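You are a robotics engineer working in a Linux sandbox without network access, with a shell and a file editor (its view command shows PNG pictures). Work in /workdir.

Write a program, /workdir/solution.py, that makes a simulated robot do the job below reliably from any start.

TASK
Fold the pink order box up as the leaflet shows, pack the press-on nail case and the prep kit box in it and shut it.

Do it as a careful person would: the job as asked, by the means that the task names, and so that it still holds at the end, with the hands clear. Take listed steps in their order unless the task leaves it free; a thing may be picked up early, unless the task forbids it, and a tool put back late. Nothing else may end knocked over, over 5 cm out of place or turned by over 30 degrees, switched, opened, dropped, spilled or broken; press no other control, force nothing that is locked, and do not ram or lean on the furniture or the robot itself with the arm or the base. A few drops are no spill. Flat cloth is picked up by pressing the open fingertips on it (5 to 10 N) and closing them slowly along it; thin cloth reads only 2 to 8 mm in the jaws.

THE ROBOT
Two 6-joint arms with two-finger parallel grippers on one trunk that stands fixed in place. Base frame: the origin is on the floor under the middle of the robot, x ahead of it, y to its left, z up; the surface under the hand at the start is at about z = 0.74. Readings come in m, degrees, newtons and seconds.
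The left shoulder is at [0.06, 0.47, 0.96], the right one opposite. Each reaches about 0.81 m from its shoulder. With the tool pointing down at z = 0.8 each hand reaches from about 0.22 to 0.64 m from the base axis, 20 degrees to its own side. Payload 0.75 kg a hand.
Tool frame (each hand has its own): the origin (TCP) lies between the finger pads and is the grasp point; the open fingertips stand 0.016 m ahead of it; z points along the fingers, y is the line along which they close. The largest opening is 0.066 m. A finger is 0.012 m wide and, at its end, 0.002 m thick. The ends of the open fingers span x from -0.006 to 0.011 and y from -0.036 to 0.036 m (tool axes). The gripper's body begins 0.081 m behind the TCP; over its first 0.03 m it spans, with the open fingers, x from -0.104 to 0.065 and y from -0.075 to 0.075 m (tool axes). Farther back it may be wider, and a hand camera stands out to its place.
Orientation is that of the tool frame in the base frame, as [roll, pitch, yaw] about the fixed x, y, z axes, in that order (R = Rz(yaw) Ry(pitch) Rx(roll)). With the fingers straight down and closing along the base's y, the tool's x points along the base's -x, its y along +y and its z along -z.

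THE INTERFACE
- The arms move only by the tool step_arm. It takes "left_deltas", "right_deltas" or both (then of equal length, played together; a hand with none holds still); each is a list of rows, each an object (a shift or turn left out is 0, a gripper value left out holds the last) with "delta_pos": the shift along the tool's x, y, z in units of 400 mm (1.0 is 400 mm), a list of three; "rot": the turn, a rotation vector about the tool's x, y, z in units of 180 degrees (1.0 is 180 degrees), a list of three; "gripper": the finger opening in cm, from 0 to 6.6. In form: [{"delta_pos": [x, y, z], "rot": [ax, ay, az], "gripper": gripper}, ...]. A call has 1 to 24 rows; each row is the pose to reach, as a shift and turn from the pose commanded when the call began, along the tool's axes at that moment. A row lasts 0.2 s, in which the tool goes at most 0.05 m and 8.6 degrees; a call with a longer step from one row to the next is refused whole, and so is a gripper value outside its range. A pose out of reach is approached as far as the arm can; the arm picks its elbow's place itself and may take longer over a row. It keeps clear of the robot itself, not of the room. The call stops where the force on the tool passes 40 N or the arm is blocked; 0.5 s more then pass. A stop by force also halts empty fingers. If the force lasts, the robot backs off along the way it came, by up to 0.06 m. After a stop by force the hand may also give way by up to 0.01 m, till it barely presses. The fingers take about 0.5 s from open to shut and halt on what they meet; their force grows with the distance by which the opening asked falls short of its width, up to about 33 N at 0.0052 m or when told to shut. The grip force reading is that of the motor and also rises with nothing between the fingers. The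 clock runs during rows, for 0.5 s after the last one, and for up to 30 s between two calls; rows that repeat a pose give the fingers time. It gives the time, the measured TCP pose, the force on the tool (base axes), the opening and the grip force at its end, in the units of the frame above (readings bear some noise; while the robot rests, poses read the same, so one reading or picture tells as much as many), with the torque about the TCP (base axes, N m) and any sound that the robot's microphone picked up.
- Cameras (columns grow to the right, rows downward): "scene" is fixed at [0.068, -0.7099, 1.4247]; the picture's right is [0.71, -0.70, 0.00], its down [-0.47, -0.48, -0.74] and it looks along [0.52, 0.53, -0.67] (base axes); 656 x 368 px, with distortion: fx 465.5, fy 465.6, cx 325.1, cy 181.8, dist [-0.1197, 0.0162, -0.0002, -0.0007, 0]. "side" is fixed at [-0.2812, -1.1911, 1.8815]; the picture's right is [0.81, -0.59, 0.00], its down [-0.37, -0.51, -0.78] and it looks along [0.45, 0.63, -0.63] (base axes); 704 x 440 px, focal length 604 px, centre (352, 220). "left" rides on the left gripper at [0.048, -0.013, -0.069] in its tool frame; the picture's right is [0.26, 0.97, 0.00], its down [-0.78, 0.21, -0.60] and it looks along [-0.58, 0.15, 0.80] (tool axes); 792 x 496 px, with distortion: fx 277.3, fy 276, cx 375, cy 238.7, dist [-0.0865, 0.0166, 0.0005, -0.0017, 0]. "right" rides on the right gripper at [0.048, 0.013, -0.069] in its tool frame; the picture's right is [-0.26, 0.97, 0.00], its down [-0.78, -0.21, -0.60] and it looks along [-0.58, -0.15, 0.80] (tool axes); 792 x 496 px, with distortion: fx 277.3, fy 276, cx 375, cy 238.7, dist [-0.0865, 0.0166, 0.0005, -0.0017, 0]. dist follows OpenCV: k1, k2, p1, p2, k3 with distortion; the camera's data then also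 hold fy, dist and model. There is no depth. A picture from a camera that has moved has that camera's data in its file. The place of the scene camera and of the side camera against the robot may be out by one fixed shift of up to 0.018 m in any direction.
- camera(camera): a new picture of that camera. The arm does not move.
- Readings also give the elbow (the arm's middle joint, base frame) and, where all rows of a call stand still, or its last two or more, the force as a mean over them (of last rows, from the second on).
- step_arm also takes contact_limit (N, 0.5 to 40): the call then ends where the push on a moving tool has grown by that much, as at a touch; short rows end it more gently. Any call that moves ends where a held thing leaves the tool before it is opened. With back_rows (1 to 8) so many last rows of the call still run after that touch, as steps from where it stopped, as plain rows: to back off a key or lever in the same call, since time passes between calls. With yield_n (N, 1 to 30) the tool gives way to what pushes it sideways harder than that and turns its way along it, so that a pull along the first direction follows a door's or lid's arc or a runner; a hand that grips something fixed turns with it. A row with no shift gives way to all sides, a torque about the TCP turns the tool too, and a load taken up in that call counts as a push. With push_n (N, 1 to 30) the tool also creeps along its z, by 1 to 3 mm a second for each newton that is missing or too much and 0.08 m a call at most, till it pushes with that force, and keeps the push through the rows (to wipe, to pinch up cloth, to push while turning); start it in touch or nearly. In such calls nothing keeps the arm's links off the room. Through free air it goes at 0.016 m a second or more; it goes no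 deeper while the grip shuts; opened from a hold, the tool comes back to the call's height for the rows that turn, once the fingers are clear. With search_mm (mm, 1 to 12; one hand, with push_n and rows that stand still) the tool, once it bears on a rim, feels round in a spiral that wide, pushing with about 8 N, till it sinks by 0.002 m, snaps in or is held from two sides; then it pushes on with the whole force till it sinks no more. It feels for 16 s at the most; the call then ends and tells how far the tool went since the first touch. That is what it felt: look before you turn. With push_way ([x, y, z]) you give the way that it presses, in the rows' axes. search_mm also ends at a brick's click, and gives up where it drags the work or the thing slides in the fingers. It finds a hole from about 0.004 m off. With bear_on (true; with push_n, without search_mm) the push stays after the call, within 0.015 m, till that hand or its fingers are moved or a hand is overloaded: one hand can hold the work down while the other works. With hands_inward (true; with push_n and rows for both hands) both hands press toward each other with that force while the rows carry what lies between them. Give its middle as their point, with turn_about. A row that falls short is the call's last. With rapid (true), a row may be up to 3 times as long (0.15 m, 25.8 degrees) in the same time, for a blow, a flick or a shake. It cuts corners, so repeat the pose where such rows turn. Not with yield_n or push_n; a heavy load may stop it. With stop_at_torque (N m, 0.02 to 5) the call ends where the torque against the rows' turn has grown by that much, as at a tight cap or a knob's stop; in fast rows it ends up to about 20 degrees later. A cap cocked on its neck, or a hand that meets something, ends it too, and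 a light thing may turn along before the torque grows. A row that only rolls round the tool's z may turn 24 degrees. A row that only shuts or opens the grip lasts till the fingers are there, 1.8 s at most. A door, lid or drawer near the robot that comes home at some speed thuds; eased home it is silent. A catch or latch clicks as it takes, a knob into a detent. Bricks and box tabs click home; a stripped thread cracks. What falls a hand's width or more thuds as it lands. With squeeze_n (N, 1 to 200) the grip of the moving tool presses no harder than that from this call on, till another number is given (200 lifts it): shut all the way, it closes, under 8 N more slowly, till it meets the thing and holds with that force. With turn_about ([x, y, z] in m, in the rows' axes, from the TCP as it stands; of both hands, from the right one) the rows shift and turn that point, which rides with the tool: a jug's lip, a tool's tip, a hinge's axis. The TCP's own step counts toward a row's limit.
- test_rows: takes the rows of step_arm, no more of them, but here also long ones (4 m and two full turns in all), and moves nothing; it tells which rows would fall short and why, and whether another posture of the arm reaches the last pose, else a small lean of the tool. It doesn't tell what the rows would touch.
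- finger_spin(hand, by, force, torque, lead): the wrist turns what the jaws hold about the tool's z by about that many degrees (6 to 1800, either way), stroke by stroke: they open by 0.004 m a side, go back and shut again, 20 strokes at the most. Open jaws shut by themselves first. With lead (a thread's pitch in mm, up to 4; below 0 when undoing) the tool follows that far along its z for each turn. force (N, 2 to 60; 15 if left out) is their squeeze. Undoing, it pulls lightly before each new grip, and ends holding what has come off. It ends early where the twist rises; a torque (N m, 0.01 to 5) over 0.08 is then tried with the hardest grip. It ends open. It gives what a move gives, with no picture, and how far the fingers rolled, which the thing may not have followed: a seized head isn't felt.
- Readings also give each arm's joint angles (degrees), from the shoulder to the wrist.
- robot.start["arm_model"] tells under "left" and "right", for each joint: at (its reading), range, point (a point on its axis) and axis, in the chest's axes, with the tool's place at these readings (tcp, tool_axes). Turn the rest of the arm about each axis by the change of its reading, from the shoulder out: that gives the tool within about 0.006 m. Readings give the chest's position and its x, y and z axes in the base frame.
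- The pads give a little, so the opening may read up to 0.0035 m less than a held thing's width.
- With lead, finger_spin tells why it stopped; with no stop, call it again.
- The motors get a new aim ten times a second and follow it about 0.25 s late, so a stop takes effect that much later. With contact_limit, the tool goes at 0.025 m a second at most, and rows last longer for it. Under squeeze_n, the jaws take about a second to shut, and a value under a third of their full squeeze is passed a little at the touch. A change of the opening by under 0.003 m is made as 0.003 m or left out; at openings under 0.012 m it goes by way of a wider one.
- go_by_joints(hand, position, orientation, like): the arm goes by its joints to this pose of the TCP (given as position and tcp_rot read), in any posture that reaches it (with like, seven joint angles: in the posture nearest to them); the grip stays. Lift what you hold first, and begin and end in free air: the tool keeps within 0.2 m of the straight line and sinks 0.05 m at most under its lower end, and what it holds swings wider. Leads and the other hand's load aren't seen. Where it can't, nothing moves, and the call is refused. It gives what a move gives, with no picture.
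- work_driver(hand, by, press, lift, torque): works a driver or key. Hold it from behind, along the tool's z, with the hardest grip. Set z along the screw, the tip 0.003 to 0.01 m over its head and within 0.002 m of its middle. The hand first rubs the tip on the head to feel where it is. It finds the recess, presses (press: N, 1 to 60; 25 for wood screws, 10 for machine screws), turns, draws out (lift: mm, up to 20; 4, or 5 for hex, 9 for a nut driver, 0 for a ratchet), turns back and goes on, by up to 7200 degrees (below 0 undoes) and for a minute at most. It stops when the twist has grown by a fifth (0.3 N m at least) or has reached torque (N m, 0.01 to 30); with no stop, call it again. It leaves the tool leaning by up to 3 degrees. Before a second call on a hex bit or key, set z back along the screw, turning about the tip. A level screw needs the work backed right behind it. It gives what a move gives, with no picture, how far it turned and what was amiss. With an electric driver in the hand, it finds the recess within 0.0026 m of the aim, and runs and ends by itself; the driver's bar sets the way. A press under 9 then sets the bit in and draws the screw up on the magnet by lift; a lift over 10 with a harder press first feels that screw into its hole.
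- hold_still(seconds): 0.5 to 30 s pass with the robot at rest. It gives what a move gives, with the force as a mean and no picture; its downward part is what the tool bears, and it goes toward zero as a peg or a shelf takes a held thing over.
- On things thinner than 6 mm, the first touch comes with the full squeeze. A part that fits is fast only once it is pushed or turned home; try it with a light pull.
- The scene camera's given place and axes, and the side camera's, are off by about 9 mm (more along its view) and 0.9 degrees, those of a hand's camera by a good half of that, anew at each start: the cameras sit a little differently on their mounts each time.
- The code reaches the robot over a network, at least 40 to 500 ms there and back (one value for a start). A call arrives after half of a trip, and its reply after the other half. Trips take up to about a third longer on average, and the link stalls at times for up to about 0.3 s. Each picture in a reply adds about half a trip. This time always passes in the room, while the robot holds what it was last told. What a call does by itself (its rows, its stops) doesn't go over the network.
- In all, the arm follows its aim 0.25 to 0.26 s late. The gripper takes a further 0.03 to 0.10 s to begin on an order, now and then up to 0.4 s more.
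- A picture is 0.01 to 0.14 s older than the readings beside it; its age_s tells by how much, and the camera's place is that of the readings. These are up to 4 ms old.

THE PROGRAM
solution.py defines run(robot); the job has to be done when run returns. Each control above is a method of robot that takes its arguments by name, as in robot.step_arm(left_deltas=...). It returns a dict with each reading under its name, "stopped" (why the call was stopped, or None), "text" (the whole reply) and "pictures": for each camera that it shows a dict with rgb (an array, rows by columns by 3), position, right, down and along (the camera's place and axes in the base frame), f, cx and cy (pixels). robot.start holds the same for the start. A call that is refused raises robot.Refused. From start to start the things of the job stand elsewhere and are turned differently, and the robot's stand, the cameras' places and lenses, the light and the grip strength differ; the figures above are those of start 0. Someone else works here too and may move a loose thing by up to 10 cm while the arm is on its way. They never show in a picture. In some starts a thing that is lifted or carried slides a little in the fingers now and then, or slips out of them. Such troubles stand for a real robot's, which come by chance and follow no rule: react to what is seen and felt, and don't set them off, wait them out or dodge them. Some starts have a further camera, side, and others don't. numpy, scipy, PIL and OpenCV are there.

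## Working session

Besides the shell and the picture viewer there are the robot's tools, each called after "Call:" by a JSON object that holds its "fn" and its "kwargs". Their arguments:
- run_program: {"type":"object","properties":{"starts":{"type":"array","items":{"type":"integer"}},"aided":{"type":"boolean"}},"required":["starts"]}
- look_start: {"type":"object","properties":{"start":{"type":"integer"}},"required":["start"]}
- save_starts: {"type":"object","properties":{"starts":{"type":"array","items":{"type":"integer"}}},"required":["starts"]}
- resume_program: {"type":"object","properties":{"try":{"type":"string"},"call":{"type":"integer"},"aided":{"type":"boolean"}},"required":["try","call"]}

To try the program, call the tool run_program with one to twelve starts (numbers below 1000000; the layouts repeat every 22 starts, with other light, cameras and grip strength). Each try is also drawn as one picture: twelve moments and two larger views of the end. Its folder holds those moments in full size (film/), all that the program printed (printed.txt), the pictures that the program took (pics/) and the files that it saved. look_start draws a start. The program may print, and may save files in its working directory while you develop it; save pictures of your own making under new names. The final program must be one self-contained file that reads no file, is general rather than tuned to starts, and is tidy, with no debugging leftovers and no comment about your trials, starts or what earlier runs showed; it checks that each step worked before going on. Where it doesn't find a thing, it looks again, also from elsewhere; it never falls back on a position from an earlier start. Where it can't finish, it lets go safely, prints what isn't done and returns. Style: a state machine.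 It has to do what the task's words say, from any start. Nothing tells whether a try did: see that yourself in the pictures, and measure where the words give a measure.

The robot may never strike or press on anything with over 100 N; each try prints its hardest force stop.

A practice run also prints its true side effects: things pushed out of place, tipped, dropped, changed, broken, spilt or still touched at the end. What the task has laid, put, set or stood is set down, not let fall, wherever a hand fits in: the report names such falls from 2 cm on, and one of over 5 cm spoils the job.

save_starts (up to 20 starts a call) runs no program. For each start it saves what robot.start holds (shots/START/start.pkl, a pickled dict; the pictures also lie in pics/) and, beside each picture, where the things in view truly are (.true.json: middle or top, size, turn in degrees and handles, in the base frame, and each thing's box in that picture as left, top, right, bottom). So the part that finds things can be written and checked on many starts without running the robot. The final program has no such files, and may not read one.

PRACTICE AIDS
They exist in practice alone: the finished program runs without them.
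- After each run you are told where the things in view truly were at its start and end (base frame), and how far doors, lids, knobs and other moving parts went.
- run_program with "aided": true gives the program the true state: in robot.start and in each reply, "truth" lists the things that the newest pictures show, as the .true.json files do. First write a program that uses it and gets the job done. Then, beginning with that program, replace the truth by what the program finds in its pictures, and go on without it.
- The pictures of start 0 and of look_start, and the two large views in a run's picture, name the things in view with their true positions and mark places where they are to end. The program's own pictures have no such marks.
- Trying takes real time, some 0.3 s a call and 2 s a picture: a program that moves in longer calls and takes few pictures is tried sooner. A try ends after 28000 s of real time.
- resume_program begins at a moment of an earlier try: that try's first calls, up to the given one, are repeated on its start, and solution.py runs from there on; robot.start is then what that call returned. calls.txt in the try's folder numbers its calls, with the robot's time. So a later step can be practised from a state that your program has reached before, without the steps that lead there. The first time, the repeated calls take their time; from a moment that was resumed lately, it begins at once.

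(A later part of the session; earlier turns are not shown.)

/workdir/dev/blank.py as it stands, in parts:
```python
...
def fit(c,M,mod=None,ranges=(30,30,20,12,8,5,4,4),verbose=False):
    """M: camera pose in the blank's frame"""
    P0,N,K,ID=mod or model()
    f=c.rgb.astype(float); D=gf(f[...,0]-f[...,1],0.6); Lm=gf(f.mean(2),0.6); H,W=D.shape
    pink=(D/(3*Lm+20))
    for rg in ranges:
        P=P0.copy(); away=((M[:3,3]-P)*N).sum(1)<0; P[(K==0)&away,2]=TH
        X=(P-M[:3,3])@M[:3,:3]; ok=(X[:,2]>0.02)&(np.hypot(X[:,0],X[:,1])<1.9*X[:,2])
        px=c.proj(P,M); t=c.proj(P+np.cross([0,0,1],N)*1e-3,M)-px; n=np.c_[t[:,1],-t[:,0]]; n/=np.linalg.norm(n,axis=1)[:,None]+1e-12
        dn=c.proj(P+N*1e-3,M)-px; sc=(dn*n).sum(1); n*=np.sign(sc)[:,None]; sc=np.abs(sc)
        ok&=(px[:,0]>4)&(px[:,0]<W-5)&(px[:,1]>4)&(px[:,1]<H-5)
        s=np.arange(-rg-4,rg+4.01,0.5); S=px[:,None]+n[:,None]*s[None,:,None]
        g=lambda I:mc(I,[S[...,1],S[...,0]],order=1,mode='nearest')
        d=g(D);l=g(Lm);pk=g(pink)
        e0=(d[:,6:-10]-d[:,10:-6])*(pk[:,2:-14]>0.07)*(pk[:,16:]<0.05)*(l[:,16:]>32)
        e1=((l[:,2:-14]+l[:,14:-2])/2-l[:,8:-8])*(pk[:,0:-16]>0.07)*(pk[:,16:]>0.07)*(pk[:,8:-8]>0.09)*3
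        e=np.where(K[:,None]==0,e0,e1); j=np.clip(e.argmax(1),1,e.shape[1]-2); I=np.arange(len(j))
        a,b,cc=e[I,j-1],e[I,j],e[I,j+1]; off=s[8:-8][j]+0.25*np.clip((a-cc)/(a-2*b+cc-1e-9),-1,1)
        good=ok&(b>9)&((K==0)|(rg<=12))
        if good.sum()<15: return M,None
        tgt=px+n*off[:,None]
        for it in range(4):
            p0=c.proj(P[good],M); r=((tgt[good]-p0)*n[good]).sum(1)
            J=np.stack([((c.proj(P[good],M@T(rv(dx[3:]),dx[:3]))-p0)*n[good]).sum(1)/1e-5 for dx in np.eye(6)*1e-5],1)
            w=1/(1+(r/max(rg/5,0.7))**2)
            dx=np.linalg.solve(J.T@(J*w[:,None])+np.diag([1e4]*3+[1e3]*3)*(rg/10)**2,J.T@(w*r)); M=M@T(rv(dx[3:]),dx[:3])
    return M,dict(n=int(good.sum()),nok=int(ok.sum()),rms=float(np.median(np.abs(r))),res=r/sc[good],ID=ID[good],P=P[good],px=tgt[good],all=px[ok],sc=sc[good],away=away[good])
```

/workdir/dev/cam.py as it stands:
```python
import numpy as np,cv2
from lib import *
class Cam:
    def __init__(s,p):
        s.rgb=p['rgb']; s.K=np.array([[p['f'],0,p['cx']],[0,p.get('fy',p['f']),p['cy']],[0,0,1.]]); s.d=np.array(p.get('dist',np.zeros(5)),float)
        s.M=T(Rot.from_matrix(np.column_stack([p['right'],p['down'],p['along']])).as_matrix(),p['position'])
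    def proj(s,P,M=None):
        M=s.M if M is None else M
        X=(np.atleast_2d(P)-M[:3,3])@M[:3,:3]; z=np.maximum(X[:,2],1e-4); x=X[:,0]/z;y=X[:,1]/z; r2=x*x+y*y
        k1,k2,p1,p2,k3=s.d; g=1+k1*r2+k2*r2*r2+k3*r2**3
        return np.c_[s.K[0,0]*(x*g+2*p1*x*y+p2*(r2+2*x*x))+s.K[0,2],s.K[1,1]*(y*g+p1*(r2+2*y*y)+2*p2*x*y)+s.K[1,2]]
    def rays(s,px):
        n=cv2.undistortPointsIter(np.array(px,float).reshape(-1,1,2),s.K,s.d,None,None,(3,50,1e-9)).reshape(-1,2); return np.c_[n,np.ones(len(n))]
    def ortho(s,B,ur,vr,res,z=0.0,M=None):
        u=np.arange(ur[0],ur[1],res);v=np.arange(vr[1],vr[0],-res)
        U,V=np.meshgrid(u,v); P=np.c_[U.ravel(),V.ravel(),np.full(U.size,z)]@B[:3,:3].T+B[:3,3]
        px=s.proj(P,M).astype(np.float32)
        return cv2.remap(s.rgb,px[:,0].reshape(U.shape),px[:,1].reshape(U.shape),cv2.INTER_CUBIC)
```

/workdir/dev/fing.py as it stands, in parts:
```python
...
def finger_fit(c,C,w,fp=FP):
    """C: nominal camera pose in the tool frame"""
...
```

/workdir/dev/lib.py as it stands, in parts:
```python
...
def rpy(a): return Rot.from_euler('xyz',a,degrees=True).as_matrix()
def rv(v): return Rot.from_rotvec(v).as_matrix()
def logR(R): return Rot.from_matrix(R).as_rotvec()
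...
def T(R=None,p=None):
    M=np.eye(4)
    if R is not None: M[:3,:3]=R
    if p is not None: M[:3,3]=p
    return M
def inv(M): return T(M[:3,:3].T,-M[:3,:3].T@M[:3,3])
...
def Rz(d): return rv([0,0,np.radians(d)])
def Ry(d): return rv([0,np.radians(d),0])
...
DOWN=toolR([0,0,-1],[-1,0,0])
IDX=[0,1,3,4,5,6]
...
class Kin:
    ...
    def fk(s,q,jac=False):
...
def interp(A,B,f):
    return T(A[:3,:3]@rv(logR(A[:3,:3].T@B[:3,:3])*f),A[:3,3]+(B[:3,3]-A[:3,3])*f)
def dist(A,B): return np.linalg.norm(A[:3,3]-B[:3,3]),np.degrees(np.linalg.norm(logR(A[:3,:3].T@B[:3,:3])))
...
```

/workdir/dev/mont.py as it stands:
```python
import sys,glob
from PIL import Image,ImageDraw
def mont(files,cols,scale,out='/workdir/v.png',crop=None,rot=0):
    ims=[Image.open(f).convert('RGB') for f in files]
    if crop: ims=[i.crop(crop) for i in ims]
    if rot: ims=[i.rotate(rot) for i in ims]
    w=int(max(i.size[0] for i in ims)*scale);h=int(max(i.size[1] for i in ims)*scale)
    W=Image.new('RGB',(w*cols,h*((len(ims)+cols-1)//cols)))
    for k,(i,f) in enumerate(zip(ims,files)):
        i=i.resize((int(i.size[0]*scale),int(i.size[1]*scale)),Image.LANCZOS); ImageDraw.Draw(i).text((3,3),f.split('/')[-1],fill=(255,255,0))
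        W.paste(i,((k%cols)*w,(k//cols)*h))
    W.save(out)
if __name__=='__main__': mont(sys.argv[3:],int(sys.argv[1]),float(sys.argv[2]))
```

```bash
cd /workdir; sed -i 's/^FP=.*/FP=np.array([8.3,-1.35,-0.44,1.8,0.207,0.415,0.35,0.094])/' dev/fing.py
sed -i 's/return M,dict(n=int(good.sum())/return M,dict(H=J.T@(J*w[:,None]),n=int(good.sum())/' dev/blank.py
cat > dev/rig.py <<'E'
from lib import *
from cam import Cam
import blank, fing, os
from scipy.optimize import least_squares
np.set_printoptions(precision=1,suppress=True,linewidth=200)
TIP=np.array([0.0035,0,0.016])
HANDS=('left','right')
def ori(az,tilt,spin=0): return Rz(az)@Ry(-tilt)@DOWN@Rz(spin)
def at(p,R,y=0.0): return T(R,np.array(p,float)-R@(TIP+[0,y,0]))
PRIOR=np.r_[np.radians([.7,.7,.9,1.2,1.5,3]),np.radians([.4,.7,.4]),[.0015,.0015,.002],np.radians([.4]*3),np.radians([.25]*3),[.002]*3]
MEAN=np.zeros(21); MEAN[6:9]=np.radians([.2,-.7,-.4])
class Arm:
    def __init__(s,start,h):
        s.h=h; s.kin=Kin(start,h); s.x=MEAN.copy(); s.C=None
        s.read(start); s.cmd=s.tcp.copy(); s.qd=s.q.copy(); s.sg=np.zeros(6)
        s.fr=np.radians([.18,1.08,.53,.15,.3,.15]); s.bias=np.radians([0,-.52,.08,0,0,0]); s.turn=s.q.copy()
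    def read(s,r):
        s.tcp=T(rpy(r[s.h+'_tcp_rot']),r[s.h+'_position']); q=np.radians(np.array(r[s.h+'_joint angles'])[IDX])
        M,J,_,_=s.kin.fk(q,True); e=np.r_[s.tcp[:3,3]-M[:3,3],logR(s.tcp[:3,:3]@M[:3,:3].T)]; w=np.array([1e4]*3+[1.5e3]*3)
        s.q=q+np.linalg.lstsq(np.vstack([J*w[:,None],np.eye(6)*1e3]),np.r_[e*w,np.zeros(6)],rcond=None)[0]
        s.w=r[s.h+'_gripper_width']; s.F=np.array(r[s.h+'_contact_force'])
    def true(s,q=None,x=None):
        q=s.q if q is None else q; x=s.x if x is None else x
        M,J,A,P=s.kin.fk(q,True); g=np.zeros(6)
        lev=lambda r,a: r[0]*a[1]-r[1]*a[0]
        g[1]=x[6]*lev(P[4]-P[1],A[1])/0.4; g[2]=x[7]*lev(P[4]-P[2],A[2])/0.3; g[4]=x[8]*lev(M[:3,2],A[4])
        W=s.kin.fk(q+x[:6]+g); W[:3,3]+=W[:3,:3]@x[9:12]; R=rv(x[15:18])
        return T(R,P[1]-R@P[1]+x[18:21])@W
    def cam(s,q=None,x=None):
        x=s.x if x is None else x; R=rv(x[12:15])
        return s.true(q,x)@T(R,TIP-R@TIP)@s.C
    def solve(s,G,q):
        q=np.array(q,float)
        for _ in range(40):
            M=s.true(q); J=s.kin.fk(q,True)[1]; e=np.r_[G[:3,3]-M[:3,3],logR(G[:3,:3]@M[:3,:3].T)]
            if np.abs(e).max()<2e-5: break
            d=J.T@np.linalg.solve(J@J.T+1e-5*np.eye(6),e); q+=d*min(1,0.3/np.abs(d).max())
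        if np.abs(e).max()>2e-3 or (q<s.kin.rng[:,0]+0.02).any() or (q>s.kin.rng[:,1]-0.02).any() or q[2]<0.3: raise ValueError(f'unreachable {s.h} {np.degrees(q)} {np.abs(e).max()}')
        return q
    def aim(s,G):
        q=s.solve(G,s.qd); s.sg=np.clip(s.sg+(q-s.qd)/np.radians(0.08),-1,1); s.qd=q
        return s.kin.fk(q+s.sg*s.fr+s.bias)
    def goal(s): return s.true(s.qd)
class Rig2:
    def __init__(s,robot):
        s.r=robot; s.last=robot.start; s.n=0; s.log=[]; s.arm={h:Arm(robot.start,h) for h in HANDS}; s.obs=[]; s.B=None
    def __getstate__(s): return {k:v for k,v in s.__dict__.items() if k not in('r','log')}
    def ckpt(s,name=''): pickle.dump(s,open(f'state_{s.n}.pkl','wb')); print('ckpt',name,s.n,'t',s.last.get('time_s'))
    @staticmethod
    def load(robot,path): s=pickle.load(open(path,'rb')); s.r=robot; s.log=[]; return s
    def save(s): pickle.dump(s.log,open('log.pkl','wb'))
    def rows(s,paths,grip={},**kw):
        n=max(len(p) for p in paths.values())
        for a in range(0,n,24):
            args={}
            for h,p in paths.items():
                A=s.arm[h]; p=(list(p)+[p[-1]]*n)[:n][a:a+24]; I=inv(A.cmd); R=[]
                for G in p:
                    C=A.aim(G); D=I@C; row={'delta_pos':(D[:3,3]/0.4).tolist(),'rot':(logR(D[:3,:3])/np.pi).tolist()}
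                    if h in grip: row['gripper']=grip[h]*100
                    R.append(row)
                args[h+'_deltas']=R; A.cmd=C
            s.n+=1; s.last=s.r.step_arm(**args,**kw)
            for A in s.arm.values(): A.read(s.last)
            s.log.append(('move',s.last,{h:(A.qd.copy(),A.sg.copy(),A.q.copy(),A.cmd.copy()) for h,A in s.arm.items()}))
            if s.last['stopped']: print('STOP',s.last['stopped']); return False
        return True
    def go(s,left=None,right=None,dp=0.025,dr=6,grip={},hold=0,box=True,**kw):
        P={}
        for h,G in(('left',left),('right',right)):
            if G is None: continue
            if not isinstance(G,list): G=[G]
            A=s.arm[h].goal();P[h]=[]
            for B in G:
                if box: B=s.B@B
                d,r=dist(A,B); n=max(1,int(np.ceil(max(d/dp,r/dr)))); P[h]+=[interp(A,B,(i+1)/n) for i in range(n)];A=B
            P[h]+=[A]*hold
        return s.rows(P,grip,**kw)
    def pic(s,c):
        s.n+=1; r=s.r.camera(camera=c); s.log.append(('pic',r,dict(cam=c,last=s.last,M=s.arm[c].cam() if c in s.arm and s.arm[c].C is not None else None,B=s.B))); s.tr=r.get('truth'); return Cam(r['pictures'][c])
    def calib(s,h,c=None):
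        A=s.arm[h]; c=c or s.pic(h)
        if A.C is None:
            A.C,inf=fing.finger_fit(c,inv(A.tcp)@c.M,A.w)
        M,inf=blank.fit(c,inv(s.B)@A.cam())
        if inf is None or inf['n']<0.5*inf['nok']: print('calib fail',h); return
        cov=np.linalg.inv(inf['H']/1.5**2+np.eye(6))+np.diag([5e-4**2]*3+[2e-3**2]*3)
        s.obs.append((h,A.q.copy(),s.B@M,np.linalg.inv(np.linalg.cholesky(cov))))
        e0=1000*((s.B@M@inv(A.cam())@A.true())[:3,3]-A.true()[:3,3])
        def f(z):
            x=MEAN+z*PRIOR; r=[z]
            for hh,q,W,S in s.obs:
                if hh==h: D=inv(W)@A.cam(q,x); r.append(S@np.r_[D[:3,3],logR(D[:3,:3])])
            return np.concatenate(r)
        A.x=MEAN+least_squares(f,(A.x-MEAN)/PRIOR,max_nfev=4).x*PRIOR
        print('calib',h,inf['n'],inf['nok'],'innov',e0)
    def tip(s,h,y=0.0): return (inv(s.B)@s.arm[h].true()@np.r_[TIP+[0,y,0],1])[:3]
    def err(s,h): A=s.arm[h]; return 1000*(inv(s.B)[:3,:3]@((A.true()-A.goal())@np.r_[TIP,1])[:3])
    def truth(s):
        o=[]
        for t in s.last.get('truth',[]):
            if t['name']=='pink order box': o.append(f"box{np.round(1000*(inv(s.B)@np.r_[t['centre'],1])[:3]).astype(int).tolist()} y{t['yaw']} t{t['tilt']}")
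            elif 'now' in t and abs(t['now'])>0.6: o.append(''.join(w[0] for w in t['name'].split()[3:])+f"={t['now']:.0f}")
        return ' '.join(sorted(o))
    def say(s,tag,h,y=0.0): print(tag,'tip',1000*s.tip(h,y),'err',s.err(h),'F',s.arm[h].F,s.truth())
E
cat > solution.py <<'E'
import sys; sys.path.insert(0,'/workdir/dev')
from rig import *
def run(robot):
    g=Rig2(robot); tp=np.load('/workdir/dev/true_poses.npy')[16]
    g.B=T(Rz(np.degrees(tp[2])),[tp[0],tp[1],0.74])
    try:
        g.go(left=at([0,0.25,0.25],ori(-90,10,-90)),right=at([0,-0.25,0.25],ori(90,10,90)))
        for h,sg in(('left',1),('right',-1)):
            for p,t,sp in(([0.03,0.06,0.16],10,90),([0.0,0.04,0.05],40,90),([0.0,0.08,0.05],30,20),([0.05,0.14,0.03],40,90),([0,0.25,0.2],10,90)):
                g.go(**{h:at(np.array(p)*[1,sg,1],ori(-90*sg,t,-sp*sg))},hold=1); print(g.err(h),np.degrees(g.arm[h].q-g.arm[h].qd),g.arm[h].sg); g.calib(h)
        g.ckpt('cal')
        RL=ori(-90,35,-90); RR=ori(90,40,90); y=-0.02
        g.go(left=at([0,0.03,0.02],RL),right=at([0,-0.16,0.02],RR,y),grip={'left':0,'right':0.04},hold=1); g.say('L','left'); g.say('R','right',y)
        for z in (0.0,-0.005,-0.010):
            g.go(left=at([0,0.03,z+0.0025],RL),right=at([0,-0.16,z*0.5],RR,y),dp=0.005,hold=1); g.say('L','left'); g.say('R','right',y)
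        g.ckpt('down')
        for v in (-0.150,-0.144,-0.138,-0.132):
            g.go(right=at([0,v,-0.005],RR,y),dp=0.004,hold=1); g.say('R','right',y)
        g.pic('right'); g.ckpt('push')
        for v,z in ((-0.132,0.003),(-0.132,0.008),(-0.130,0.015),(-0.125,0.02)):
            g.go(right=at([0,v,z],RR,y),dp=0.004,hold=1); g.say('R','right',y)
        g.pic('right'); g.pic('left'); g.ckpt('end')
    finally: g.save()
E
```

```text
(no output)
```

Call:
{"fn": "run_program", "kwargs": {"starts": [16], "aided": true}}

```text
start 16: the program ran to its end; ended at 62 s after 36 calls; force stops 1, the hardest at 48 N; side effects: order box is still touched; picture: runs/006_start16/film.png
truly, at the start (base frame, m): pink order box middle [0.321, -0.055, 0.741], turned -88.0 degrees; press-on nail case middle [0.287, 0.24, 0.754], turned -87.0 degrees; pink order box inside top [0.323, -0.055, 0.743], turned -88.0 degrees; prep kit box middle [0.361, 0.24, 0.754], turned -95.0 degrees; pink order box back wall middle [0.416, -0.052, 0.741], turned to -0.0 degrees (shut 90.0, open 0.0); pink order box right side middle [0.325, -0.17, 0.741], turned to -0.0 degrees (shut 90.0, open 0.0); pink order box right back ear middle [0.417, -0.167, 0.741], turned to 0.0 degrees (shut 90.0, open 0.0); pink order box front wall middle [0.226, -0.058, 0.741], turned to -0.0 degrees (shut 90.0, open 0.0); pink order box right front ear middle [0.232, -0.173, 0.741], turned to -0.0 degrees (shut 90.0, open 0.0); pink order box left side middle [0.317, 0.06, 0.741], turned to -0.0 degrees (shut 90.0, open 0.0); pink order box wall top middle [0.194, -0.059, 0.741], turned to -0.0 degrees (shut 90.0, open 0.0); pink order box left back ear middle [0.41, 0.063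, 0.741], turned to 0.0 degrees (shut 90.0, open 0.0); pink order box lid middle [0.506, -0.049, 0.741], turned to -0.0 degrees (shut 90.0, open 0.0); pink order box inner wall middle [0.162, -0.06, 0.741], turned to -0.0 degrees (shut 90.0, open 0.0); pink order box left front ear middle [0.225, 0.057, 0.741], turned to -0.0 degrees (shut 90.0, open 0.0); pink order box right lid wing middle [0.512, -0.152, 0.741], turned to 0.0 degrees (shut 90.0, open 0.0)
truly, at the end (base frame, m): pink order box middle [0.323, -0.051, 0.742], turned -89.0 degrees; press-on nail case middle [0.287, 0.24, 0.754], turned -87.0 degrees; pink order box inside top [0.325, -0.051, 0.743], turned -89.0 degrees; prep kit box middle [0.361, 0.24, 0.754], turned -95.0 degrees; pink order box right side middle [0.326, -0.166, 0.741], turned to -0.0 degrees (shut 90.0, open 0.0); pink order box left side middle [0.32, 0.064, 0.742], turned to 0.0 degrees (shut 90.0, open 0.0); pink order box back wall middle [0.418, -0.049, 0.741], turned to -0.0 degrees (shut 90.0, open 0.0); pink order box front wall middle [0.228, -0.053, 0.742], turned to 0.0 degrees (shut 90.0, open 0.0); pink order box right back ear middle [0.418, -0.164, 0.742], turned to 0.0 degrees (shut 90.0, open 0.0); pink order box right front ear middle [0.233, -0.168, 0.742], turned to 0.0 degrees (shut 90.0, open 0.0); pink order box left back ear middle [0.413, 0.066, 0.742], turned to 0.0 degrees (shut 90.0, open 0.0); pink order box left front ear middle [0.228, 0.062, 0.742], turned to 0.0 degrees (shut 90.0, open 0.0); pink order box wall top middle [0.196, -0.054, 0.742], turned to -0.0 degrees (shut 90.0, open 0.0); pink order box inner wall middle [0.164, -0.055, 0.742], turned to -0.0 degrees (shut 90.0, open 0.0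); pink order box lid middle [0.508, -0.047, 0.741], turned to 0.0 degrees (shut 90.0, open 0.0); pink order box right lid wing middle [0.514, -0.15, 0.742], turned to 0.0 degrees (shut 90.0, open 0.0)
truly, parts that move: pink order box back wall turns from 90 (shut) to 0 (open) degrees: -0 at the start, -0 to -0 on the way, -0 at the end; pink order box right side turns from 90 (shut) to 0 (open) degrees: -0 at the start, -0 to -0 on the way, -0 at the end; pink order box right back ear turns from 90 (shut) to 0 (open) degrees: 0 at the start, 0 to 0 on the way, 0 at the end; pink order box front wall turns from 90 (shut) to 0 (open) degrees: -0 at the start, -0 to -0 on the way, 0 at the end; pink order box right front ear turns from 90 (shut) to 0 (open) degrees: -0 at the start, -0 to -0 on the way, 0 at the end; pink order box left side turns from 90 (shut) to 0 (open) degrees: -0 at the start, -0 to -0 on the way, 0 at the end; pink order box wall top turns from 90 (shut) to 0 (open) degrees: -0 at the start, -0 to -0 on the way, -0 at the end; pink order box left back ear turns from 90 (shut) to 0 (open) degrees: 0 at the start, 0 to 0 on the way, 0 at the end
0.1 -0.   0.1  0.2 -0.1 -0.3] [-1.  1.  1.  1.  1.  1.]
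calib left 215 296 innov [ 1.5  1.5 -0.6]
[0.  0.9 4.4] [-0.1 -0.8  0.1 -0.1  0.1  0.1] [ 1. -1. -1. -1.  1.  1.]
calib left 193 318 innov [2.1 2.4 0.5]
[-1.5 -0.6  0.4] [ 0.1 -0.6  0.8  0.1 -0.7 -0.2] [ 1.  1. -1. -1. -1.  1.]
calib right 295 343 innov [-3.  -0.9  2.5]
[-0.4 -0.   2.3] [ 0.1 -0.5  0.3  0.  -0.1  0.1] [-1.  1.  1.  1. -1. -1.]
calib right 282 344 innov [ 2.1 -1.9  0.4]
[-1.2  1.2  2.3] [ 0.1 -0.3  0.1  0.2  0.3  0.1] [ 1. -1.  1. -1. -1. -1.]
calib right 275 407 innov [-1.  0.  1.]
[-2.   2.6  2.5] [ 0.2 -0.3  0.3  0.9  0.4 -0.7] [-1.   1.   0.9  1.   1.   1. ]
calib right 236 300 innov [ 1.2 -0.8 -1.3]
[-0.8 -0.1  4.2] [-0.4 -0.9  0.2  0.7  0.1 -0.5] [ 1. -1. -1. -1.  1.  1.]
calib right 218 320 innov [ 0.5 -0.3 -0.7]
ckpt cal 21 t 39.3
L tip [ 0.8 30.2 19.5] err [ 0.8  0.2 -0.5] F [-4.1  6.9  3.2] box[0, 0, 1] y-88.0 t0
R tip [   0.9 -158.6   22.8] err [0.9 1.3 2.9] F [-5.3 -2.8  3.8] box[0, 0, 1] y-88.0 t0
L tip [ 0.6 28.2  5. ] err [ 0.6 -1.8  2.5] F [-4.2  6.1  6.7] box[0, -1, 1] y-88.0 t0
R tip [   0.4 -157.2    2.7] err [0.3 2.7 2.9] F [-3.4 -3.3  4.4] box[0, -1, 1] y-88.0 t0
L tip [ 1.5 26.7  4.8] err [ 1.5 -3.3  7.3] F [-3.4  6.4 10.1] box[1, -2, 1] y-88.0 t0
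R tip [   0.6 -157.1    2.2] err [0.6 2.8 4.9] F [-7.2 -9.3 12.8] box[1, -2, 1] y-88.0 t0
L tip [ 2.6 25.   4.6] err [ 2.6 -5.  12.1] F [-5.7  9.7 14.4] box[2, -4, 1] y-88.0 t0
R tip [   0.9 -157.3    2. ] err [0.9 2.6 7.2] F [-13.1 -16.8  25.2] box[2, -4, 1] y-88.0 t0
ckpt down 25 t 48.3
STOP stopped in row 4 (right hand): the force on the tool passed its limit at 48 N (the readings are from after the stop); the commanded pose is now the measured one
R tip [   3.  -154.5    2.1] err [ 3.4 -4.7  7.3] F [-4.9 -5.4 10.2] box[2, -5, 1] y-88.0 t0
R tip [   2.9 -154.4    2.1] err [  3.3 -10.6   7.3] F [-4.2 -9.3  9.3] box[2, -5, 1] y-88.0 t0
R tip [   2.1 -147.1    2.9] err [ 2.3 -9.3  8.1] F [-3.9 -6.8  3.5] box[2, -3, 1] y-88.0 t0
R tip [   2.1 -142.3    3.9] err [  2.3 -10.5   9. ] F [-4.4 -5.7  3.3] box[2, 2, 2] y-88.0 t0
ckpt push 30 t 54.3
R tip [   1.7 -140.1   12.9] err [ 1.8 -8.3 10.1] F [ 5.5  3.2 -6.5] box[2, 4, 2] y-89.0 t0
R tip [   0.  -140.    18.4] err [ 0.2 -8.1 10.6] F [ 5.6  2.7 -6.8] box[2, 4, 2] y-89.0 t0
R tip [  -1.2 -139.    24.9] err [-1.1 -9.2 10.1] F [-0.4 -0.1 -5.4] box[2, 4, 2] y-89.0 t0
R tip [   0.6 -131.8   30.8] err [ 0.6 -7.  11. ] F [-0.7 -1.5 -5.4] box[2, 4, 2] y-89.0 t0
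ckpt end 36 t 60.8
```

```bash
cd /workdir; head -14 runs/006_start16/printed.txt | cut -c1-150; python3 dev/mont.py 2 0.9 $(ls runs/006_start16/pics/*.png | tail -3) runs/006_start16/film/11*
```

```text
[-1.6  0.5 -1.7] [ 0.2  0.   0.3 -0.2 -0.   0.3] [ 1.  1. -1. -1.  1.  1.]
calib left 281 340 innov [-1.6  0.   2. ]
[-1.2  0.3 -2. ] [ 0.2  0.1  0.1 -0.4 -0.4  0.4] [-1.  1.  1.  1. -1. -1.]
calib left 277 346 innov [ 3.3  6.3 -0.3]
[-1.7  1.8 -1.8] [ 0.1  0.   0.2 -0.5  0.1  0.3] [ 1.  -1.   1.  -1.   0.1 -1. ]
calib left 226 411 innov [-0.5  1.   0.4]
[-1.  -0.1 -0.3] [ 0.1 -0.   0.1  0.2 -0.1 -0.3] [-1.  1.  1.  1.  1.  1.]
calib left 215 296 innov [ 1.5  1.5 -0.6]
[0.  0.9 4.4] [-0.1 -0.8  0.1 -0.1  0.1  0.1] [ 1. -1. -1. -1.  1.  1.]
calib left 193 318 innov [2.1 2.4 0.5]
[-1.5 -0.6  0.4] [ 0.1 -0.6  0.8  0.1 -0.7 -0.2] [ 1.  1. -1. -1. -1.  1.]
calib right 295 343 innov [-3.  -0.9  2.5]
[-0.4 -0.   2.3] [ 0.1 -0.5  0.3  0.  -0.1  0.1] [-1.  1.  1.  1. -1. -1.]
calib right 282 344 innov [ 2.1 -1.9  0.4]
```

View /workdir/v.png

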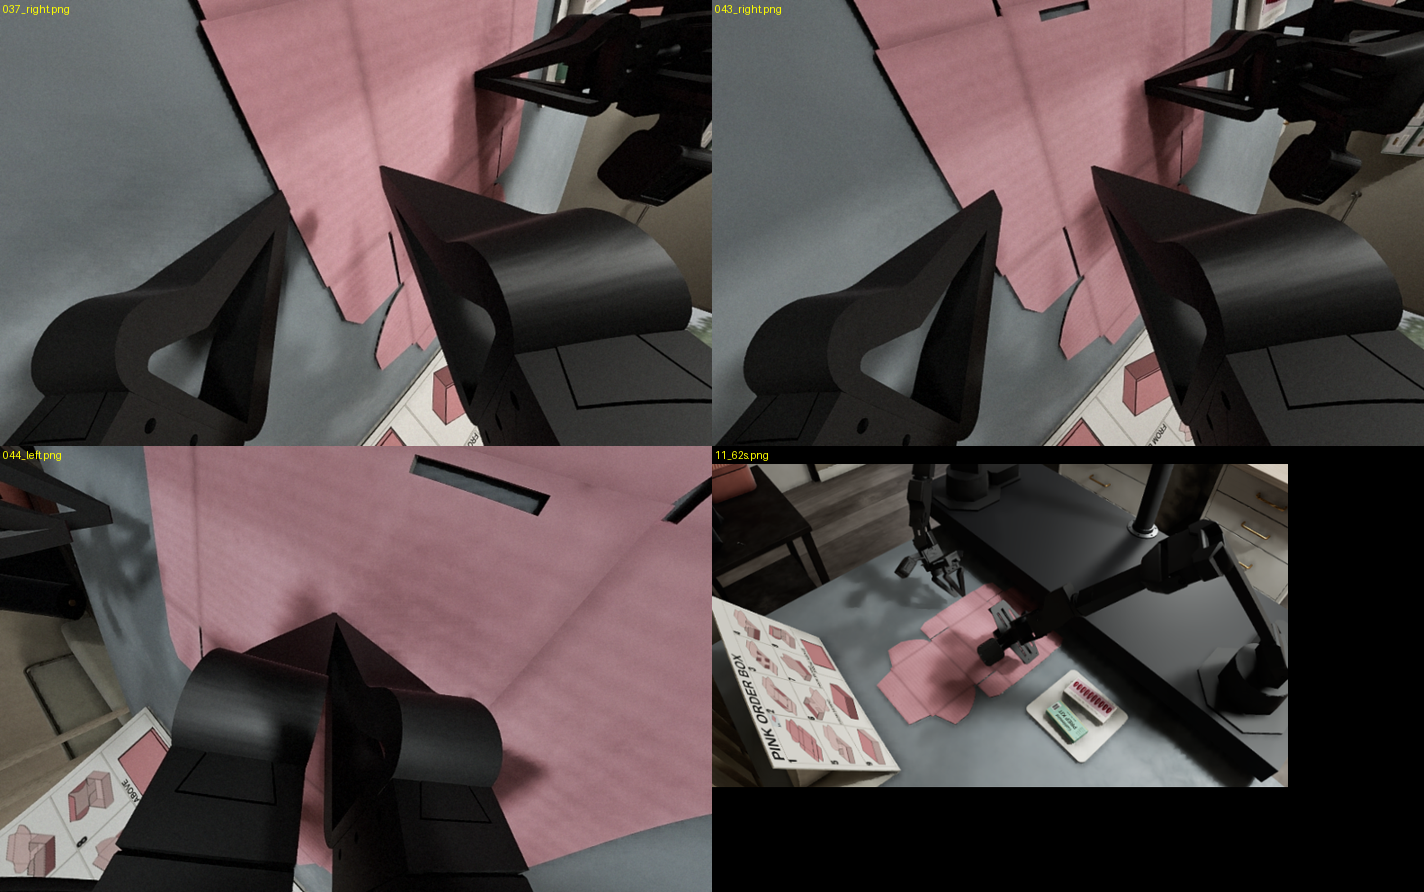

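```bash
cd /workdir; cat > dev/an3.py <<'E'
import sys; sys.path.insert(0,'/workdir/dev')
from rig import *
np.set_printoptions(precision=2,suppress=True,linewidth=220)
g=pickle.load(open(sys.argv[1],'rb')); L=pickle.load(open(sys.argv[1].rsplit('/',1)[0]+'/log.pkl','rb'))
mv=[l for l in L if l[0]=='move'][int(sys.argv[2]):]
for h in HANDS:
    A=g.arm[h]
    for k,r,d in mv:
        qd,sg,q,cmd=d[h]; qc,_=A.kin.ik(cmd,q); J=A.kin.fk(q,True)[1]
        print(h[0],'tip',(1000*(inv(g.B)@A.true(q)@np.r_[TIP,1])[:3]).round(1),'lag',np.degrees(qc-q),'tau',-J.T@np.r_[r[h+'_contact_force'],r[h+'_ft_torque']],'F',r[h+'_contact_force'])
    print(np.degrees(q))
E
python3 dev/an3.py runs/006_start16/state_36.pkl 11 | cut -c1-190
```

```text
l tip [ 0.8 30.2 19.5] lag [ 0.24  0.41 -0.09  1.23 -0.6  -1.22] tau [-0.41  0.06 -2.19  0.32 -1.24  0.07] F [-4.1, 6.9, 3.2]
l tip [ 0.6 28.2  5. ] lag [ 0.14  0.67 -0.11  0.62 -0.49 -0.52] tau [-0.68  2.03 -0.95  0.09 -1.14  0.04] F [-4.2, 6.1, 6.7]
l tip [ 1.5 26.7  4.8] lag [ 0.15  1.17 -0.16  0.43 -0.51 -0.48] tau [-0.21  3.98  0.19 -0.07 -0.93  0.03] F [-3.4, 6.4, 10.1]
l tip [ 2.6 25.   4.6] lag [ 0.13  1.67 -0.15  0.51 -0.48 -0.8 ] tau [-0.56  5.55 -0.02 -0.06 -1.45  0.06] F [-5.7, 9.7, 14.4]
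l tip [ 2.7 24.3  4.8] lag [ 0.12  1.62 -0.11  0.06 -0.44 -0.51] tau [-0.4   1.98  1.25 -0.18  0.04  0.04] F [-0.3, -0.9, 3.3]
l tip [ 2.6 24.2  4.9] lag [ 0.11  1.63 -0.1   0.02 -0.45 -0.5 ] tau [-0.23  1.13  0.88 -0.12  0.04  0.02] F [0.2, -1.1, 1.7]
l tip [ 2.7 24.1  5. ] lag [ 0.11  1.63 -0.11 -0.06 -0.41 -0.51] tau [ 0.23  1.05  0.66 -0.14  0.07 -0.05] F [0.5, -0.1, 1.8]
l tip [ 2.9 24.2  5.1] lag [ 0.14  1.64 -0.11 -0.05 -0.42 -0.5 ] tau [ 0.15  0.57  0.1  -0.04 -0.08 -0.03] F [-0.1, 0.8, 1.4]
l tip [ 2.9 24.2  5.1] lag [ 0.14  1.64 -0.11 -0.05 -0.42 -0.5 ] tau [-0.19  0.03  0.22 -0.09 -0.02 -0.03] F [0.1, -0.9, -0.2]
l tip [ 2.9 24.2  5.1] lag [ 0.14  1.64 -0.11 -0.05 -0.42 -0.5 ] tau [ 0.66  0.29  0.4  -0.03  0.28 -0.03] F [1.4, -0.2, 0.2]
l tip [ 2.9 24.2  5.1] lag [ 0.14  1.64 -0.11 -0.05 -0.42 -0.5 ] tau [ 0.36  0.34  0.26 -0.05  0.09 -0.05] F [0.7, 0.0, 0.6]
l tip [ 2.9 24.2  5.1] lag [ 0.14  1.64 -0.11 -0.05 -0.42 -0.5 ] tau [-0.01  0.04  0.07 -0.08 -0.04 -0.07] F [0.1, -0.3, 0.1]
[55.86 44.29 91.62 55.29 23.51  5.72]
r tip [   0.9 -143.4   35.8] lag [ 0.27  0.82 -0.35  0.03 -0.16  0.01] tau [-0.59  0.39 -1.78  0.47 -0.58  0.03] F [-5.3, -2.8, 3.8]
r tip [   0.3 -142.    15.7] lag [ 0.06  0.73 -0.4  -0.43 -0.87  0.17] tau [-0.2   0.66 -1.27  0.39 -0.76  0.05] F [-3.4, -3.3, 4.4]
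r tip [   0.6 -141.9   15.3] lag [ 0.05  1.12 -0.4   0.09 -0.9  -0.5 ] tau [ 0.39  2.18 -2.82  0.8  -1.26 -0.09] F [-7.2, -9.3, 12.8]
r tip [   0.9 -142.1   15.1] lag [ 0.07  1.58 -0.5   0.51 -0.89 -1.03] tau [ 0.89  4.65 -4.82  1.35 -1.97 -0.22] F [-13.1, -16.8, 25.2]
r tip [   3.4 -139.4   15.2] lag [ 1.43  1.78 -1.09  0.36 -1.08 -0.45] tau [ 0.24  2.14 -1.47  0.31 -0.76 -0.16] F [-4.9, -5.4, 10.2]
r tip [   3.3 -139.3   15.2] lag [ 2.4   2.   -1.64  0.87 -1.47  0.01] tau [ 1.22  1.6  -2.11  0.67 -0.45 -0.02] F [-4.2, -9.3, 9.3]
r tip [   2.3 -132.    15.9] lag [ 1.96  2.25 -1.74  0.87 -1.14  0.13] tau [ 0.59 -0.1  -2.36  0.69 -0.25  0.01] F [-3.9, -6.8, 3.5]
r tip [   2.3 -127.2   16.9] lag [ 2.13  2.49 -1.92  1.06 -1.22  0.06] tau [ 0.13 -0.12 -2.33  0.7  -0.37  0.05] F [-4.4, -5.7, 3.3]
r tip [   1.8 -124.9   25.9] lag [ 1.79  0.44 -0.64  0.97 -1.   -0.26] tau [ 0.87 -1.17  1.59 -0.37  1.36 -0.  ] F [5.5, 3.2, -6.5]
r tip [   0.2 -124.8   31.5] lag [ 1.63  0.68 -1.02  0.43 -0.68 -0.01] tau [ 1.04 -1.32  1.45 -0.32  1.46  0.01] F [5.6, 2.7, -6.8]
r tip [  -1.1 -123.9   38. ] lag [ 1.79  0.63 -1.54  0.89 -1.01 -0.27] tau [ 0.04 -2.01 -1.14  0.3   0.68 -0.03] F [-0.4, -0.1, -5.4]
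r tip [   0.6 -116.7   43.9] lag [ 1.61  0.55 -1.73  0.66 -1.48 -0.13] tau [ 0.1  -2.3  -1.69  0.45  0.3  -0.01] F [-0.7, -1.5, -5.4]
[ 31.35  24.02 127.41  77.88  36.63 -42.1 ]
```

```bash
cd /workdir; python3 - <<'E'
s=open('dev/rig.py').read()
s=s.replace("""        return s.kin.fk(q+s.sg*s.fr+s.bias)""","""        s.qc=q+s.sg*s.fr+s.bias
        return s.kin.fk(s.qc)
    def learn(s,q0):
        e=(s.qd-s.q)*(np.abs(s.sg)>0.99)*((s.q-q0)*s.sg>np.radians(0.1)); e=np.clip(e,-0.02,0.02)
        s.fr=np.maximum(s.fr+0.4*e*s.sg,0); s.bias=s.bias+0.4*e
    def resync(s): s.cmd=s.tcp.copy(); s.qd=s.q.copy(); s.sg=np.clip(-s.bias/(s.fr+1e-4),-1,1)""")
s=s.replace("def rows(s,paths,grip={},**kw):","def rows(s,paths,grip={},free=True,**kw):")
s=s.replace("            s.n+=1; s.last=s.r.step_arm(**args,**kw)\n","            s.n+=1; s.last=s.r.step_arm(**args,**kw); q0={h:A.q for h,A in s.arm.items()}\n")
s=s.replace("""            if s.last['stopped']: print('STOP',s.last['stopped']); return False
""","""            if s.last['stopped']:
                print('STOP',s.last['stopped'])
                for A in s.arm.values(): A.resync()
                return False
            if free:
                for h in paths: s.arm[h].learn(q0[h])
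""")
s=s.replace("    def pic(s,c):","""    def settle(s,*hs,tol=0.8,n=2):
        for _ in range(n):
            P={}
            for h in hs:
                if np.linalg.norm(s.err(h))>tol: A=s.arm[h]; P[h]=[A.goal()]*2; A.qd=A.q.copy()
            if P: s.rows(P)
    def pic(s,c):""")
open('dev/rig.py','w').write(s)
E
cat > solution.py <<'E'
import sys; sys.path.insert(0,'/workdir/dev')
from rig import *
def run(robot):
    g=Rig2.load(robot,'/workdir/runs/006_start16/state_21.pkl')
    try:
        RL=ori(-90,35,-90); RR=ori(90,40,90); y=-0.02
        g.go(left=at([0,0.03,0.02],RL),right=at([0,-0.16,0.02],RR,y),grip={'left':0,'right':0.04},hold=1)
        g.go(left=at([0,0.03,0.007],RL),right=at([0,-0.152,0.006],RR,y),dp=0.005,hold=1); g.say('L','left'); g.say('R','right',y)
        g.go(left=at([0,0.03,-0.005],RL),dp=0.004,hold=1,free=False); g.say('L','left')
        g.go(right=at([0,-0.150,0.002],RR,y),dp=0.002,hold=1,free=False); g.say('R','right',y)
        g.ckpt('down')
        for v in (-0.147,-0.144,-0.141,-0.138):
            g.go(right=at([0,v,0.0017],RR,y),dp=0.002,hold=1,free=False); g.say('R','right',y)
        g.pic('right'); g.ckpt('push')
        for v,z in ((-0.138,0.005),(-0.137,0.009),(-0.135,0.015),(-0.130,0.02)):
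            g.go(right=at([0,v,z],RR,y),dp=0.002,hold=1,free=False); g.say('R','right',y)
        g.say('L','left')
        g.pic('right'); g.ckpt('end')
    finally: g.save()
E
```

```text
(no output)
```

Call:
{"fn": "resume_program", "kwargs": {"try": "runs/006_start16", "call": 21, "aided": true}}

```text
start 16: the program ran to its end; ended at 62 s after 14 calls; force stops 0; side effects: order box is still touched; order box right side is still touched; picture: runs/007_start16/film.png
truly, at the start (base frame, m): pink order box middle [0.321, -0.055, 0.741], turned -88.0 degrees; press-on nail case middle [0.287, 0.24, 0.754], turned -87.0 degrees; pink order box inside top [0.323, -0.055, 0.743], turned -88.0 degrees; prep kit box middle [0.361, 0.24, 0.754], turned -95.0 degrees; pink order box back wall middle [0.416, -0.052, 0.741], turned to -0.0 degrees (shut 90.0, open 0.0); pink order box right side middle [0.325, -0.17, 0.741], turned to -0.0 degrees (shut 90.0, open 0.0); pink order box right back ear middle [0.417, -0.167, 0.741], turned to 0.0 degrees (shut 90.0, open 0.0); pink order box front wall middle [0.226, -0.058, 0.741], turned to -0.0 degrees (shut 90.0, open 0.0); pink order box right front ear middle [0.232, -0.173, 0.741], turned to -0.0 degrees (shut 90.0, open 0.0); pink order box left side middle [0.317, 0.06, 0.741], turned to -0.0 degrees (shut 90.0, open 0.0); pink order box wall top middle [0.194, -0.059, 0.741], turned to -0.0 degrees (shut 90.0, open 0.0); pink order box left back ear middle [0.41, 0.063, 0.741], turned to 0.0 degrees (shut 90.0, open 0.0); pink order box lid middle [0.506, -0.049, 0.741], turned to -0.0 degrees (shut 90.0, open 0.0); pink order box inner wall middle [0.162, -0.06, 0.741],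 turned to -0.0 degrees (shut 90.0, open 0.0); pink order box left front ear middle [0.225, 0.057, 0.741], turned to -0.0 degrees (shut 90.0, open 0.0); pink order box right lid wing middle [0.512, -0.152, 0.741], turned to 0.0 degrees (shut 90.0, open 0.0)
truly, at the end (base frame, m): pink order box middle [0.324, -0.054, 0.741], turned -88.0 degrees; press-on nail case middle [0.287, 0.24, 0.754], turned -87.0 degrees; pink order box inside top [0.325, -0.054, 0.743], turned -88.0 degrees; prep kit box middle [0.361, 0.24, 0.754], turned -95.0 degrees; pink order box right side middle [0.328, -0.168, 0.748], turned to 12.3 degrees (shut 90.0, open 0.0); pink order box left side middle [0.319, 0.061, 0.742], turned to 0.0 degrees (shut 90.0, open 0.0); pink order box right back ear middle [0.421, -0.164, 0.748], turned to 0.0 degrees (shut 90.0, open 0.0); pink order box back wall middle [0.419, -0.05, 0.741], turned to 0.0 degrees (shut 90.0, open 0.0); pink order box right front ear middle [0.236, -0.172, 0.748], turned to 0.0 degrees (shut 90.0, open 0.0); pink order box front wall middle [0.228, -0.058, 0.742], turned to 0.0 degrees (shut 90.0, open 0.0); pink order box left back ear middle [0.412, 0.065, 0.742], turned to 0.0 degrees (shut 90.0, open 0.0); pink order box left front ear middle [0.227, 0.057, 0.742], turned to 0.0 degrees (shut 90.0, open 0.0); pink order box wall top middle [0.197, -0.059, 0.742], turned to -0.0 degrees (shut 90.0, open 0.0); pink order box inner wall middle [0.165, -0.06, 0.742], turned to -0.0 degrees (shut 90.0, open 0.0); pink order box lid middle [0.509, -0.047, 0.741], turned to -0.0 degrees (shut 90.0, open 0.0); pink order box right lid wing middle [0.516, -0.149, 0.742], turned to 0.0 degrees (shut 90.0, open 0.0)
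truly, parts that move: pink order box back wall turns from 90 (shut) to 0 (open) degrees: -0 at the start, -0 to -0 on the way, 0 at the end; pink order box right side turns from 90 (shut) to 0 (open) degrees: -0 at the start, -0 to 12.3 on the way, 12.3 at the end; pink order box right back ear turns from 90 (shut) to 0 (open) degrees: 0 at the start, 0 to 0 on the way, 0 at the end; pink order box front wall turns from 90 (shut) to 0 (open) degrees: -0 at the start, -0 to -0 on the way, 0 at the end; pink order box right front ear turns from 90 (shut) to 0 (open) degrees: -0 at the start, -0 to -0 on the way, 0 at the end; pink order box left side turns from 90 (shut) to 0 (open) degrees: -0 at the start, -0 to -0 on the way, 0 at the end; pink order box wall top turns from 90 (shut) to 0 (open) degrees: -0 at the start, -0 to -0 on the way, -0 at the end; pink order box left back ear turns from 90 (shut) to 0 (open) degrees: 0 at the start, 0 to 0 on the way, 0 at the end
L tip [ 0.8 28.6  8.8] err [ 0.8 -1.4  1.8] F [-3.7  4.8  3.5] box[0, 0, 1] y-88.0 t0
R tip [  -0.4 -149.4    8.6] err [-0.5  2.5  2.7] F [-4.1 -3.5  3.8] box[0, 0, 1] y-88.0 t0
L tip [ 1.5 25.3  4.6] err [ 1.5 -4.7  9.6] F [-6.6 10.4 14. ] box[1, -2, 1] y-88.0 t0
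R tip [   1.  -148.8    2.8] err [1.  1.1 0.9] F [-3.3 -3.9  4.4] box[1, -2, 1] y-88.0 t0
ckpt down 25 t 48.7
R tip [   1.  -148.     2.2] err [ 1.3 -1.1  0.5] F [-5.7 -7.5  7.5] box[1, -3, 1] y-88.0 t0
R tip [   2.2 -147.2    2.4] err [ 2.6 -3.2  0.7] F [ -5.  -12.   11.5] box[1, -3, 1] y-88.0 t0
R tip [   3.2 -147.     2.6] err [ 3.7 -6.   0.9] F [ -6.1 -17.5  15.4] box[1, -2, 1] y-88.0 t0
R tip [   4.4 -144.9    2.4] err [ 4.9 -6.8  0.6] F [ -5.7 -18.4  14.3] box[2, 0, 1] y-88.0 t0
ckpt push 30 t 54.5
R tip [   3.2 -144.     2.7] err [ 3.4 -5.9 -2.4] F [ 3.8 -9.4 -6.3] box[2, 0, 1] y-88.0 t0
R tip [   3.5 -143.8    6.9] err [ 3.6 -6.7 -2.3] F [ 2.8 -9.3 -6.6] box[2, 0, 1] y-88.0 t0 rs=3
R tip [   3.8 -143.    12.7] err [ 4.  -7.8 -2.6] F [ -0.4 -12.5  -6.2] box[2, 0, 1] y-88.0 t0 rs=9
R tip [   3.5 -141.5   15.5] err [  3.8 -11.3  -4.8] F [ -0.2 -16.7  -5.8] box[3, 1, 1] y-88.0 t0 rs=11
L tip [ 3.3 26.1  4.6] err [ 3.3 -3.9  9.6] F [-5.9 13.5 15.6] box[3, 1, 1] y-88.0 t0 rs=11
ckpt end 35 t 61.8
```

```bash
cd /workdir; cat > solution.py <<'E'
import sys; sys.path.insert(0,'/workdir/dev')
from rig import *
def run(robot):
    g=Rig2.load(robot,'/workdir/runs/007_start16/state_35.pkl')
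    try:
        RR=ori(90,40,90); y=-0.02
        def arc(a,r,u=0.0): a=np.radians(a); return [u,-0.0858-r*np.cos(a),0.0015+r*np.sin(a)]
        g.go(right=[at(arc(a,0.051),RR,y) for a in (25,30,35,40,45)],dp=0.004,hold=1,free=False); g.say('R45','right',y)
        g.pic('right')
        g.go(right=[at(arc(45,0.075),RR,y)],dp=0.005,hold=1,free=False); g.say('rel','right',y)
        g.go(right=[at(arc(45,0.076),RR,y)],hold=15,free=False); g.say('rel','right',y)
        g.pic('right'); g.ckpt('rel45')
    finally: g.save()
E
```

```text
(no output)
```

Call:
{"fn": "resume_program", "kwargs": {"try": "runs/007_start16", "call": 35, "aided": true}}

```text
start 16: the program ran to its end; ended at 72 s after 5 calls; force stops 0; side effects: order box is still touched; picture: runs/008_start16/film.png
truly, at the start (base frame, m): pink order box middle [0.321, -0.055, 0.741], turned -88.0 degrees; press-on nail case middle [0.287, 0.24, 0.754], turned -87.0 degrees; pink order box inside top [0.323, -0.055, 0.743], turned -88.0 degrees; prep kit box middle [0.361, 0.24, 0.754], turned -95.0 degrees; pink order box back wall middle [0.416, -0.052, 0.741], turned to -0.0 degrees (shut 90.0, open 0.0); pink order box right side middle [0.325, -0.17, 0.741], turned to -0.0 degrees (shut 90.0, open 0.0); pink order box right back ear middle [0.417, -0.167, 0.741], turned to 0.0 degrees (shut 90.0, open 0.0); pink order box front wall middle [0.226, -0.058, 0.741], turned to -0.0 degrees (shut 90.0, open 0.0); pink order box right front ear middle [0.232, -0.173, 0.741], turned to -0.0 degrees (shut 90.0, open 0.0); pink order box left side middle [0.317, 0.06, 0.741], turned to -0.0 degrees (shut 90.0, open 0.0); pink order box wall top middle [0.194, -0.059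, 0.741], turned to -0.0 degrees (shut 90.0, open 0.0); pink order box left back ear middle [0.41, 0.063, 0.741], turned to 0.0 degrees (shut 90.0, open 0.0); pink order box lid middle [0.506, -0.049, 0.741], turned to -0.0 degrees (shut 90.0, open 0.0); pink order box inner wall middle [0.162, -0.06, 0.741], turned to -0.0 degrees (shut 90.0, open 0.0); pink order box left front ear middle [0.225, 0.057, 0.741], turned to -0.0 degrees (shut 90.0, open 0.0); pink order box right lid wing middle [0.512, -0.152, 0.741], turned to 0.0 degrees (shut 90.0, open 0.0)
truly, at the end (base frame, m): pink order box middle [0.324, -0.053, 0.741], turned -87.0 degrees; press-on nail case middle [0.287, 0.24, 0.754], turned -87.0 degrees; pink order box inside top [0.326, -0.053, 0.743], turned -87.0 degrees; prep kit box middle [0.361, 0.24, 0.754], turned -95.0 degrees; pink order box right side middle [0.329, -0.167, 0.749], turned to 15.4 degrees (shut 90.0, open 0.0); pink order box left side middle [0.319, 0.062, 0.742], turned to 0.0 degrees (shut 90.0, open 0.0); pink order box back wall middle [0.419, -0.049, 0.741], turned to 0.0 degrees (shut 90.0, open 0.0); pink order box front wall middle [0.229, -0.057, 0.742], turned to 0.0 degrees (shut 90.0, open 0.0); pink order box right front ear middle [0.237, -0.171, 0.749], turned to 0.0 degrees (shut 90.0, open 0.0); pink order box left back ear middle [0.412, 0.066, 0.742], turned to 0.0 degrees (shut 90.0, open 0.0); pink order box right back ear middle [0.422, -0.163, 0.749], turned to 0.0 degrees (shut 90.0, open 0.0); pink order box left front ear middle [0.227, 0.058, 0.742], turned to 0.0 degrees (shut 90.0, open 0.0); pink order box wall top middle [0.197, -0.058, 0.742], turned to -0.0 degrees (shut 90.0, open 0.0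); pink order box inner wall middle [0.166, -0.06, 0.742], turned to -0.0 degrees (shut 90.0, open 0.0); pink order box lid middle [0.509, -0.045, 0.741], turned to -0.0 degrees (shut 90.0, open 0.0); pink order box left lid wing middle [0.508, 0.058, 0.742], turned to 0.0 degrees (shut 90.0, open 0.0)
truly, parts that move: pink order box back wall turns from 90 (shut) to 0 (open) degrees: -0 at the start, -0 to -0 on the way, 0 at the end; pink order box right side turns from 90 (shut) to 0 (open) degrees: -0 at the start, -0 to 39.7 on the way, 15.4 at the end; pink order box right back ear turns from 90 (shut) to 0 (open) degrees: 0 at the start, 0 to 0 on the way, 0 at the end; pink order box front wall turns from 90 (shut) to 0 (open) degrees: -0 at the start, -0 to -0 on the way, 0 at the end; pink order box right front ear turns from 90 (shut) to 0 (open) degrees: -0 at the start, -0 to -0 on the way, 0 at the end; pink order box left side turns from 90 (shut) to 0 (open) degrees: -0 at the start, -0 to -0 on the way, 0 at the end; pink order box wall top turns from 90 (shut) to 0 (open) degrees: -0 at the start, -0 to -0 on the way, -0 at the end; pink order box left back ear turns from 90 (shut) to 0 (open) degrees: 0 at the start, 0 to 0 on the way, 0 at the end
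R45 tip [   4.8 -128.4   39.6] err [ 4.9 -6.5  2. ] F [ -2.7 -14.7   2.8] box[3, 2, 1] y-87.0 t0 rs=39
rel tip [  -1.3 -136.6   57.5] err [-1.4  2.1  3.1] F [ 5.4  4.5 -5.1] box[3, 2, 1] y-87.0 t0 rs=15
rel tip [  -1.  -138.    58.2] err [-1.1  1.5  3.1] F [ 5.5  5.1 -5.4] box[3, 2, 1] y-87.0 t0 rs=15
ckpt rel45 40 t 71.8
```

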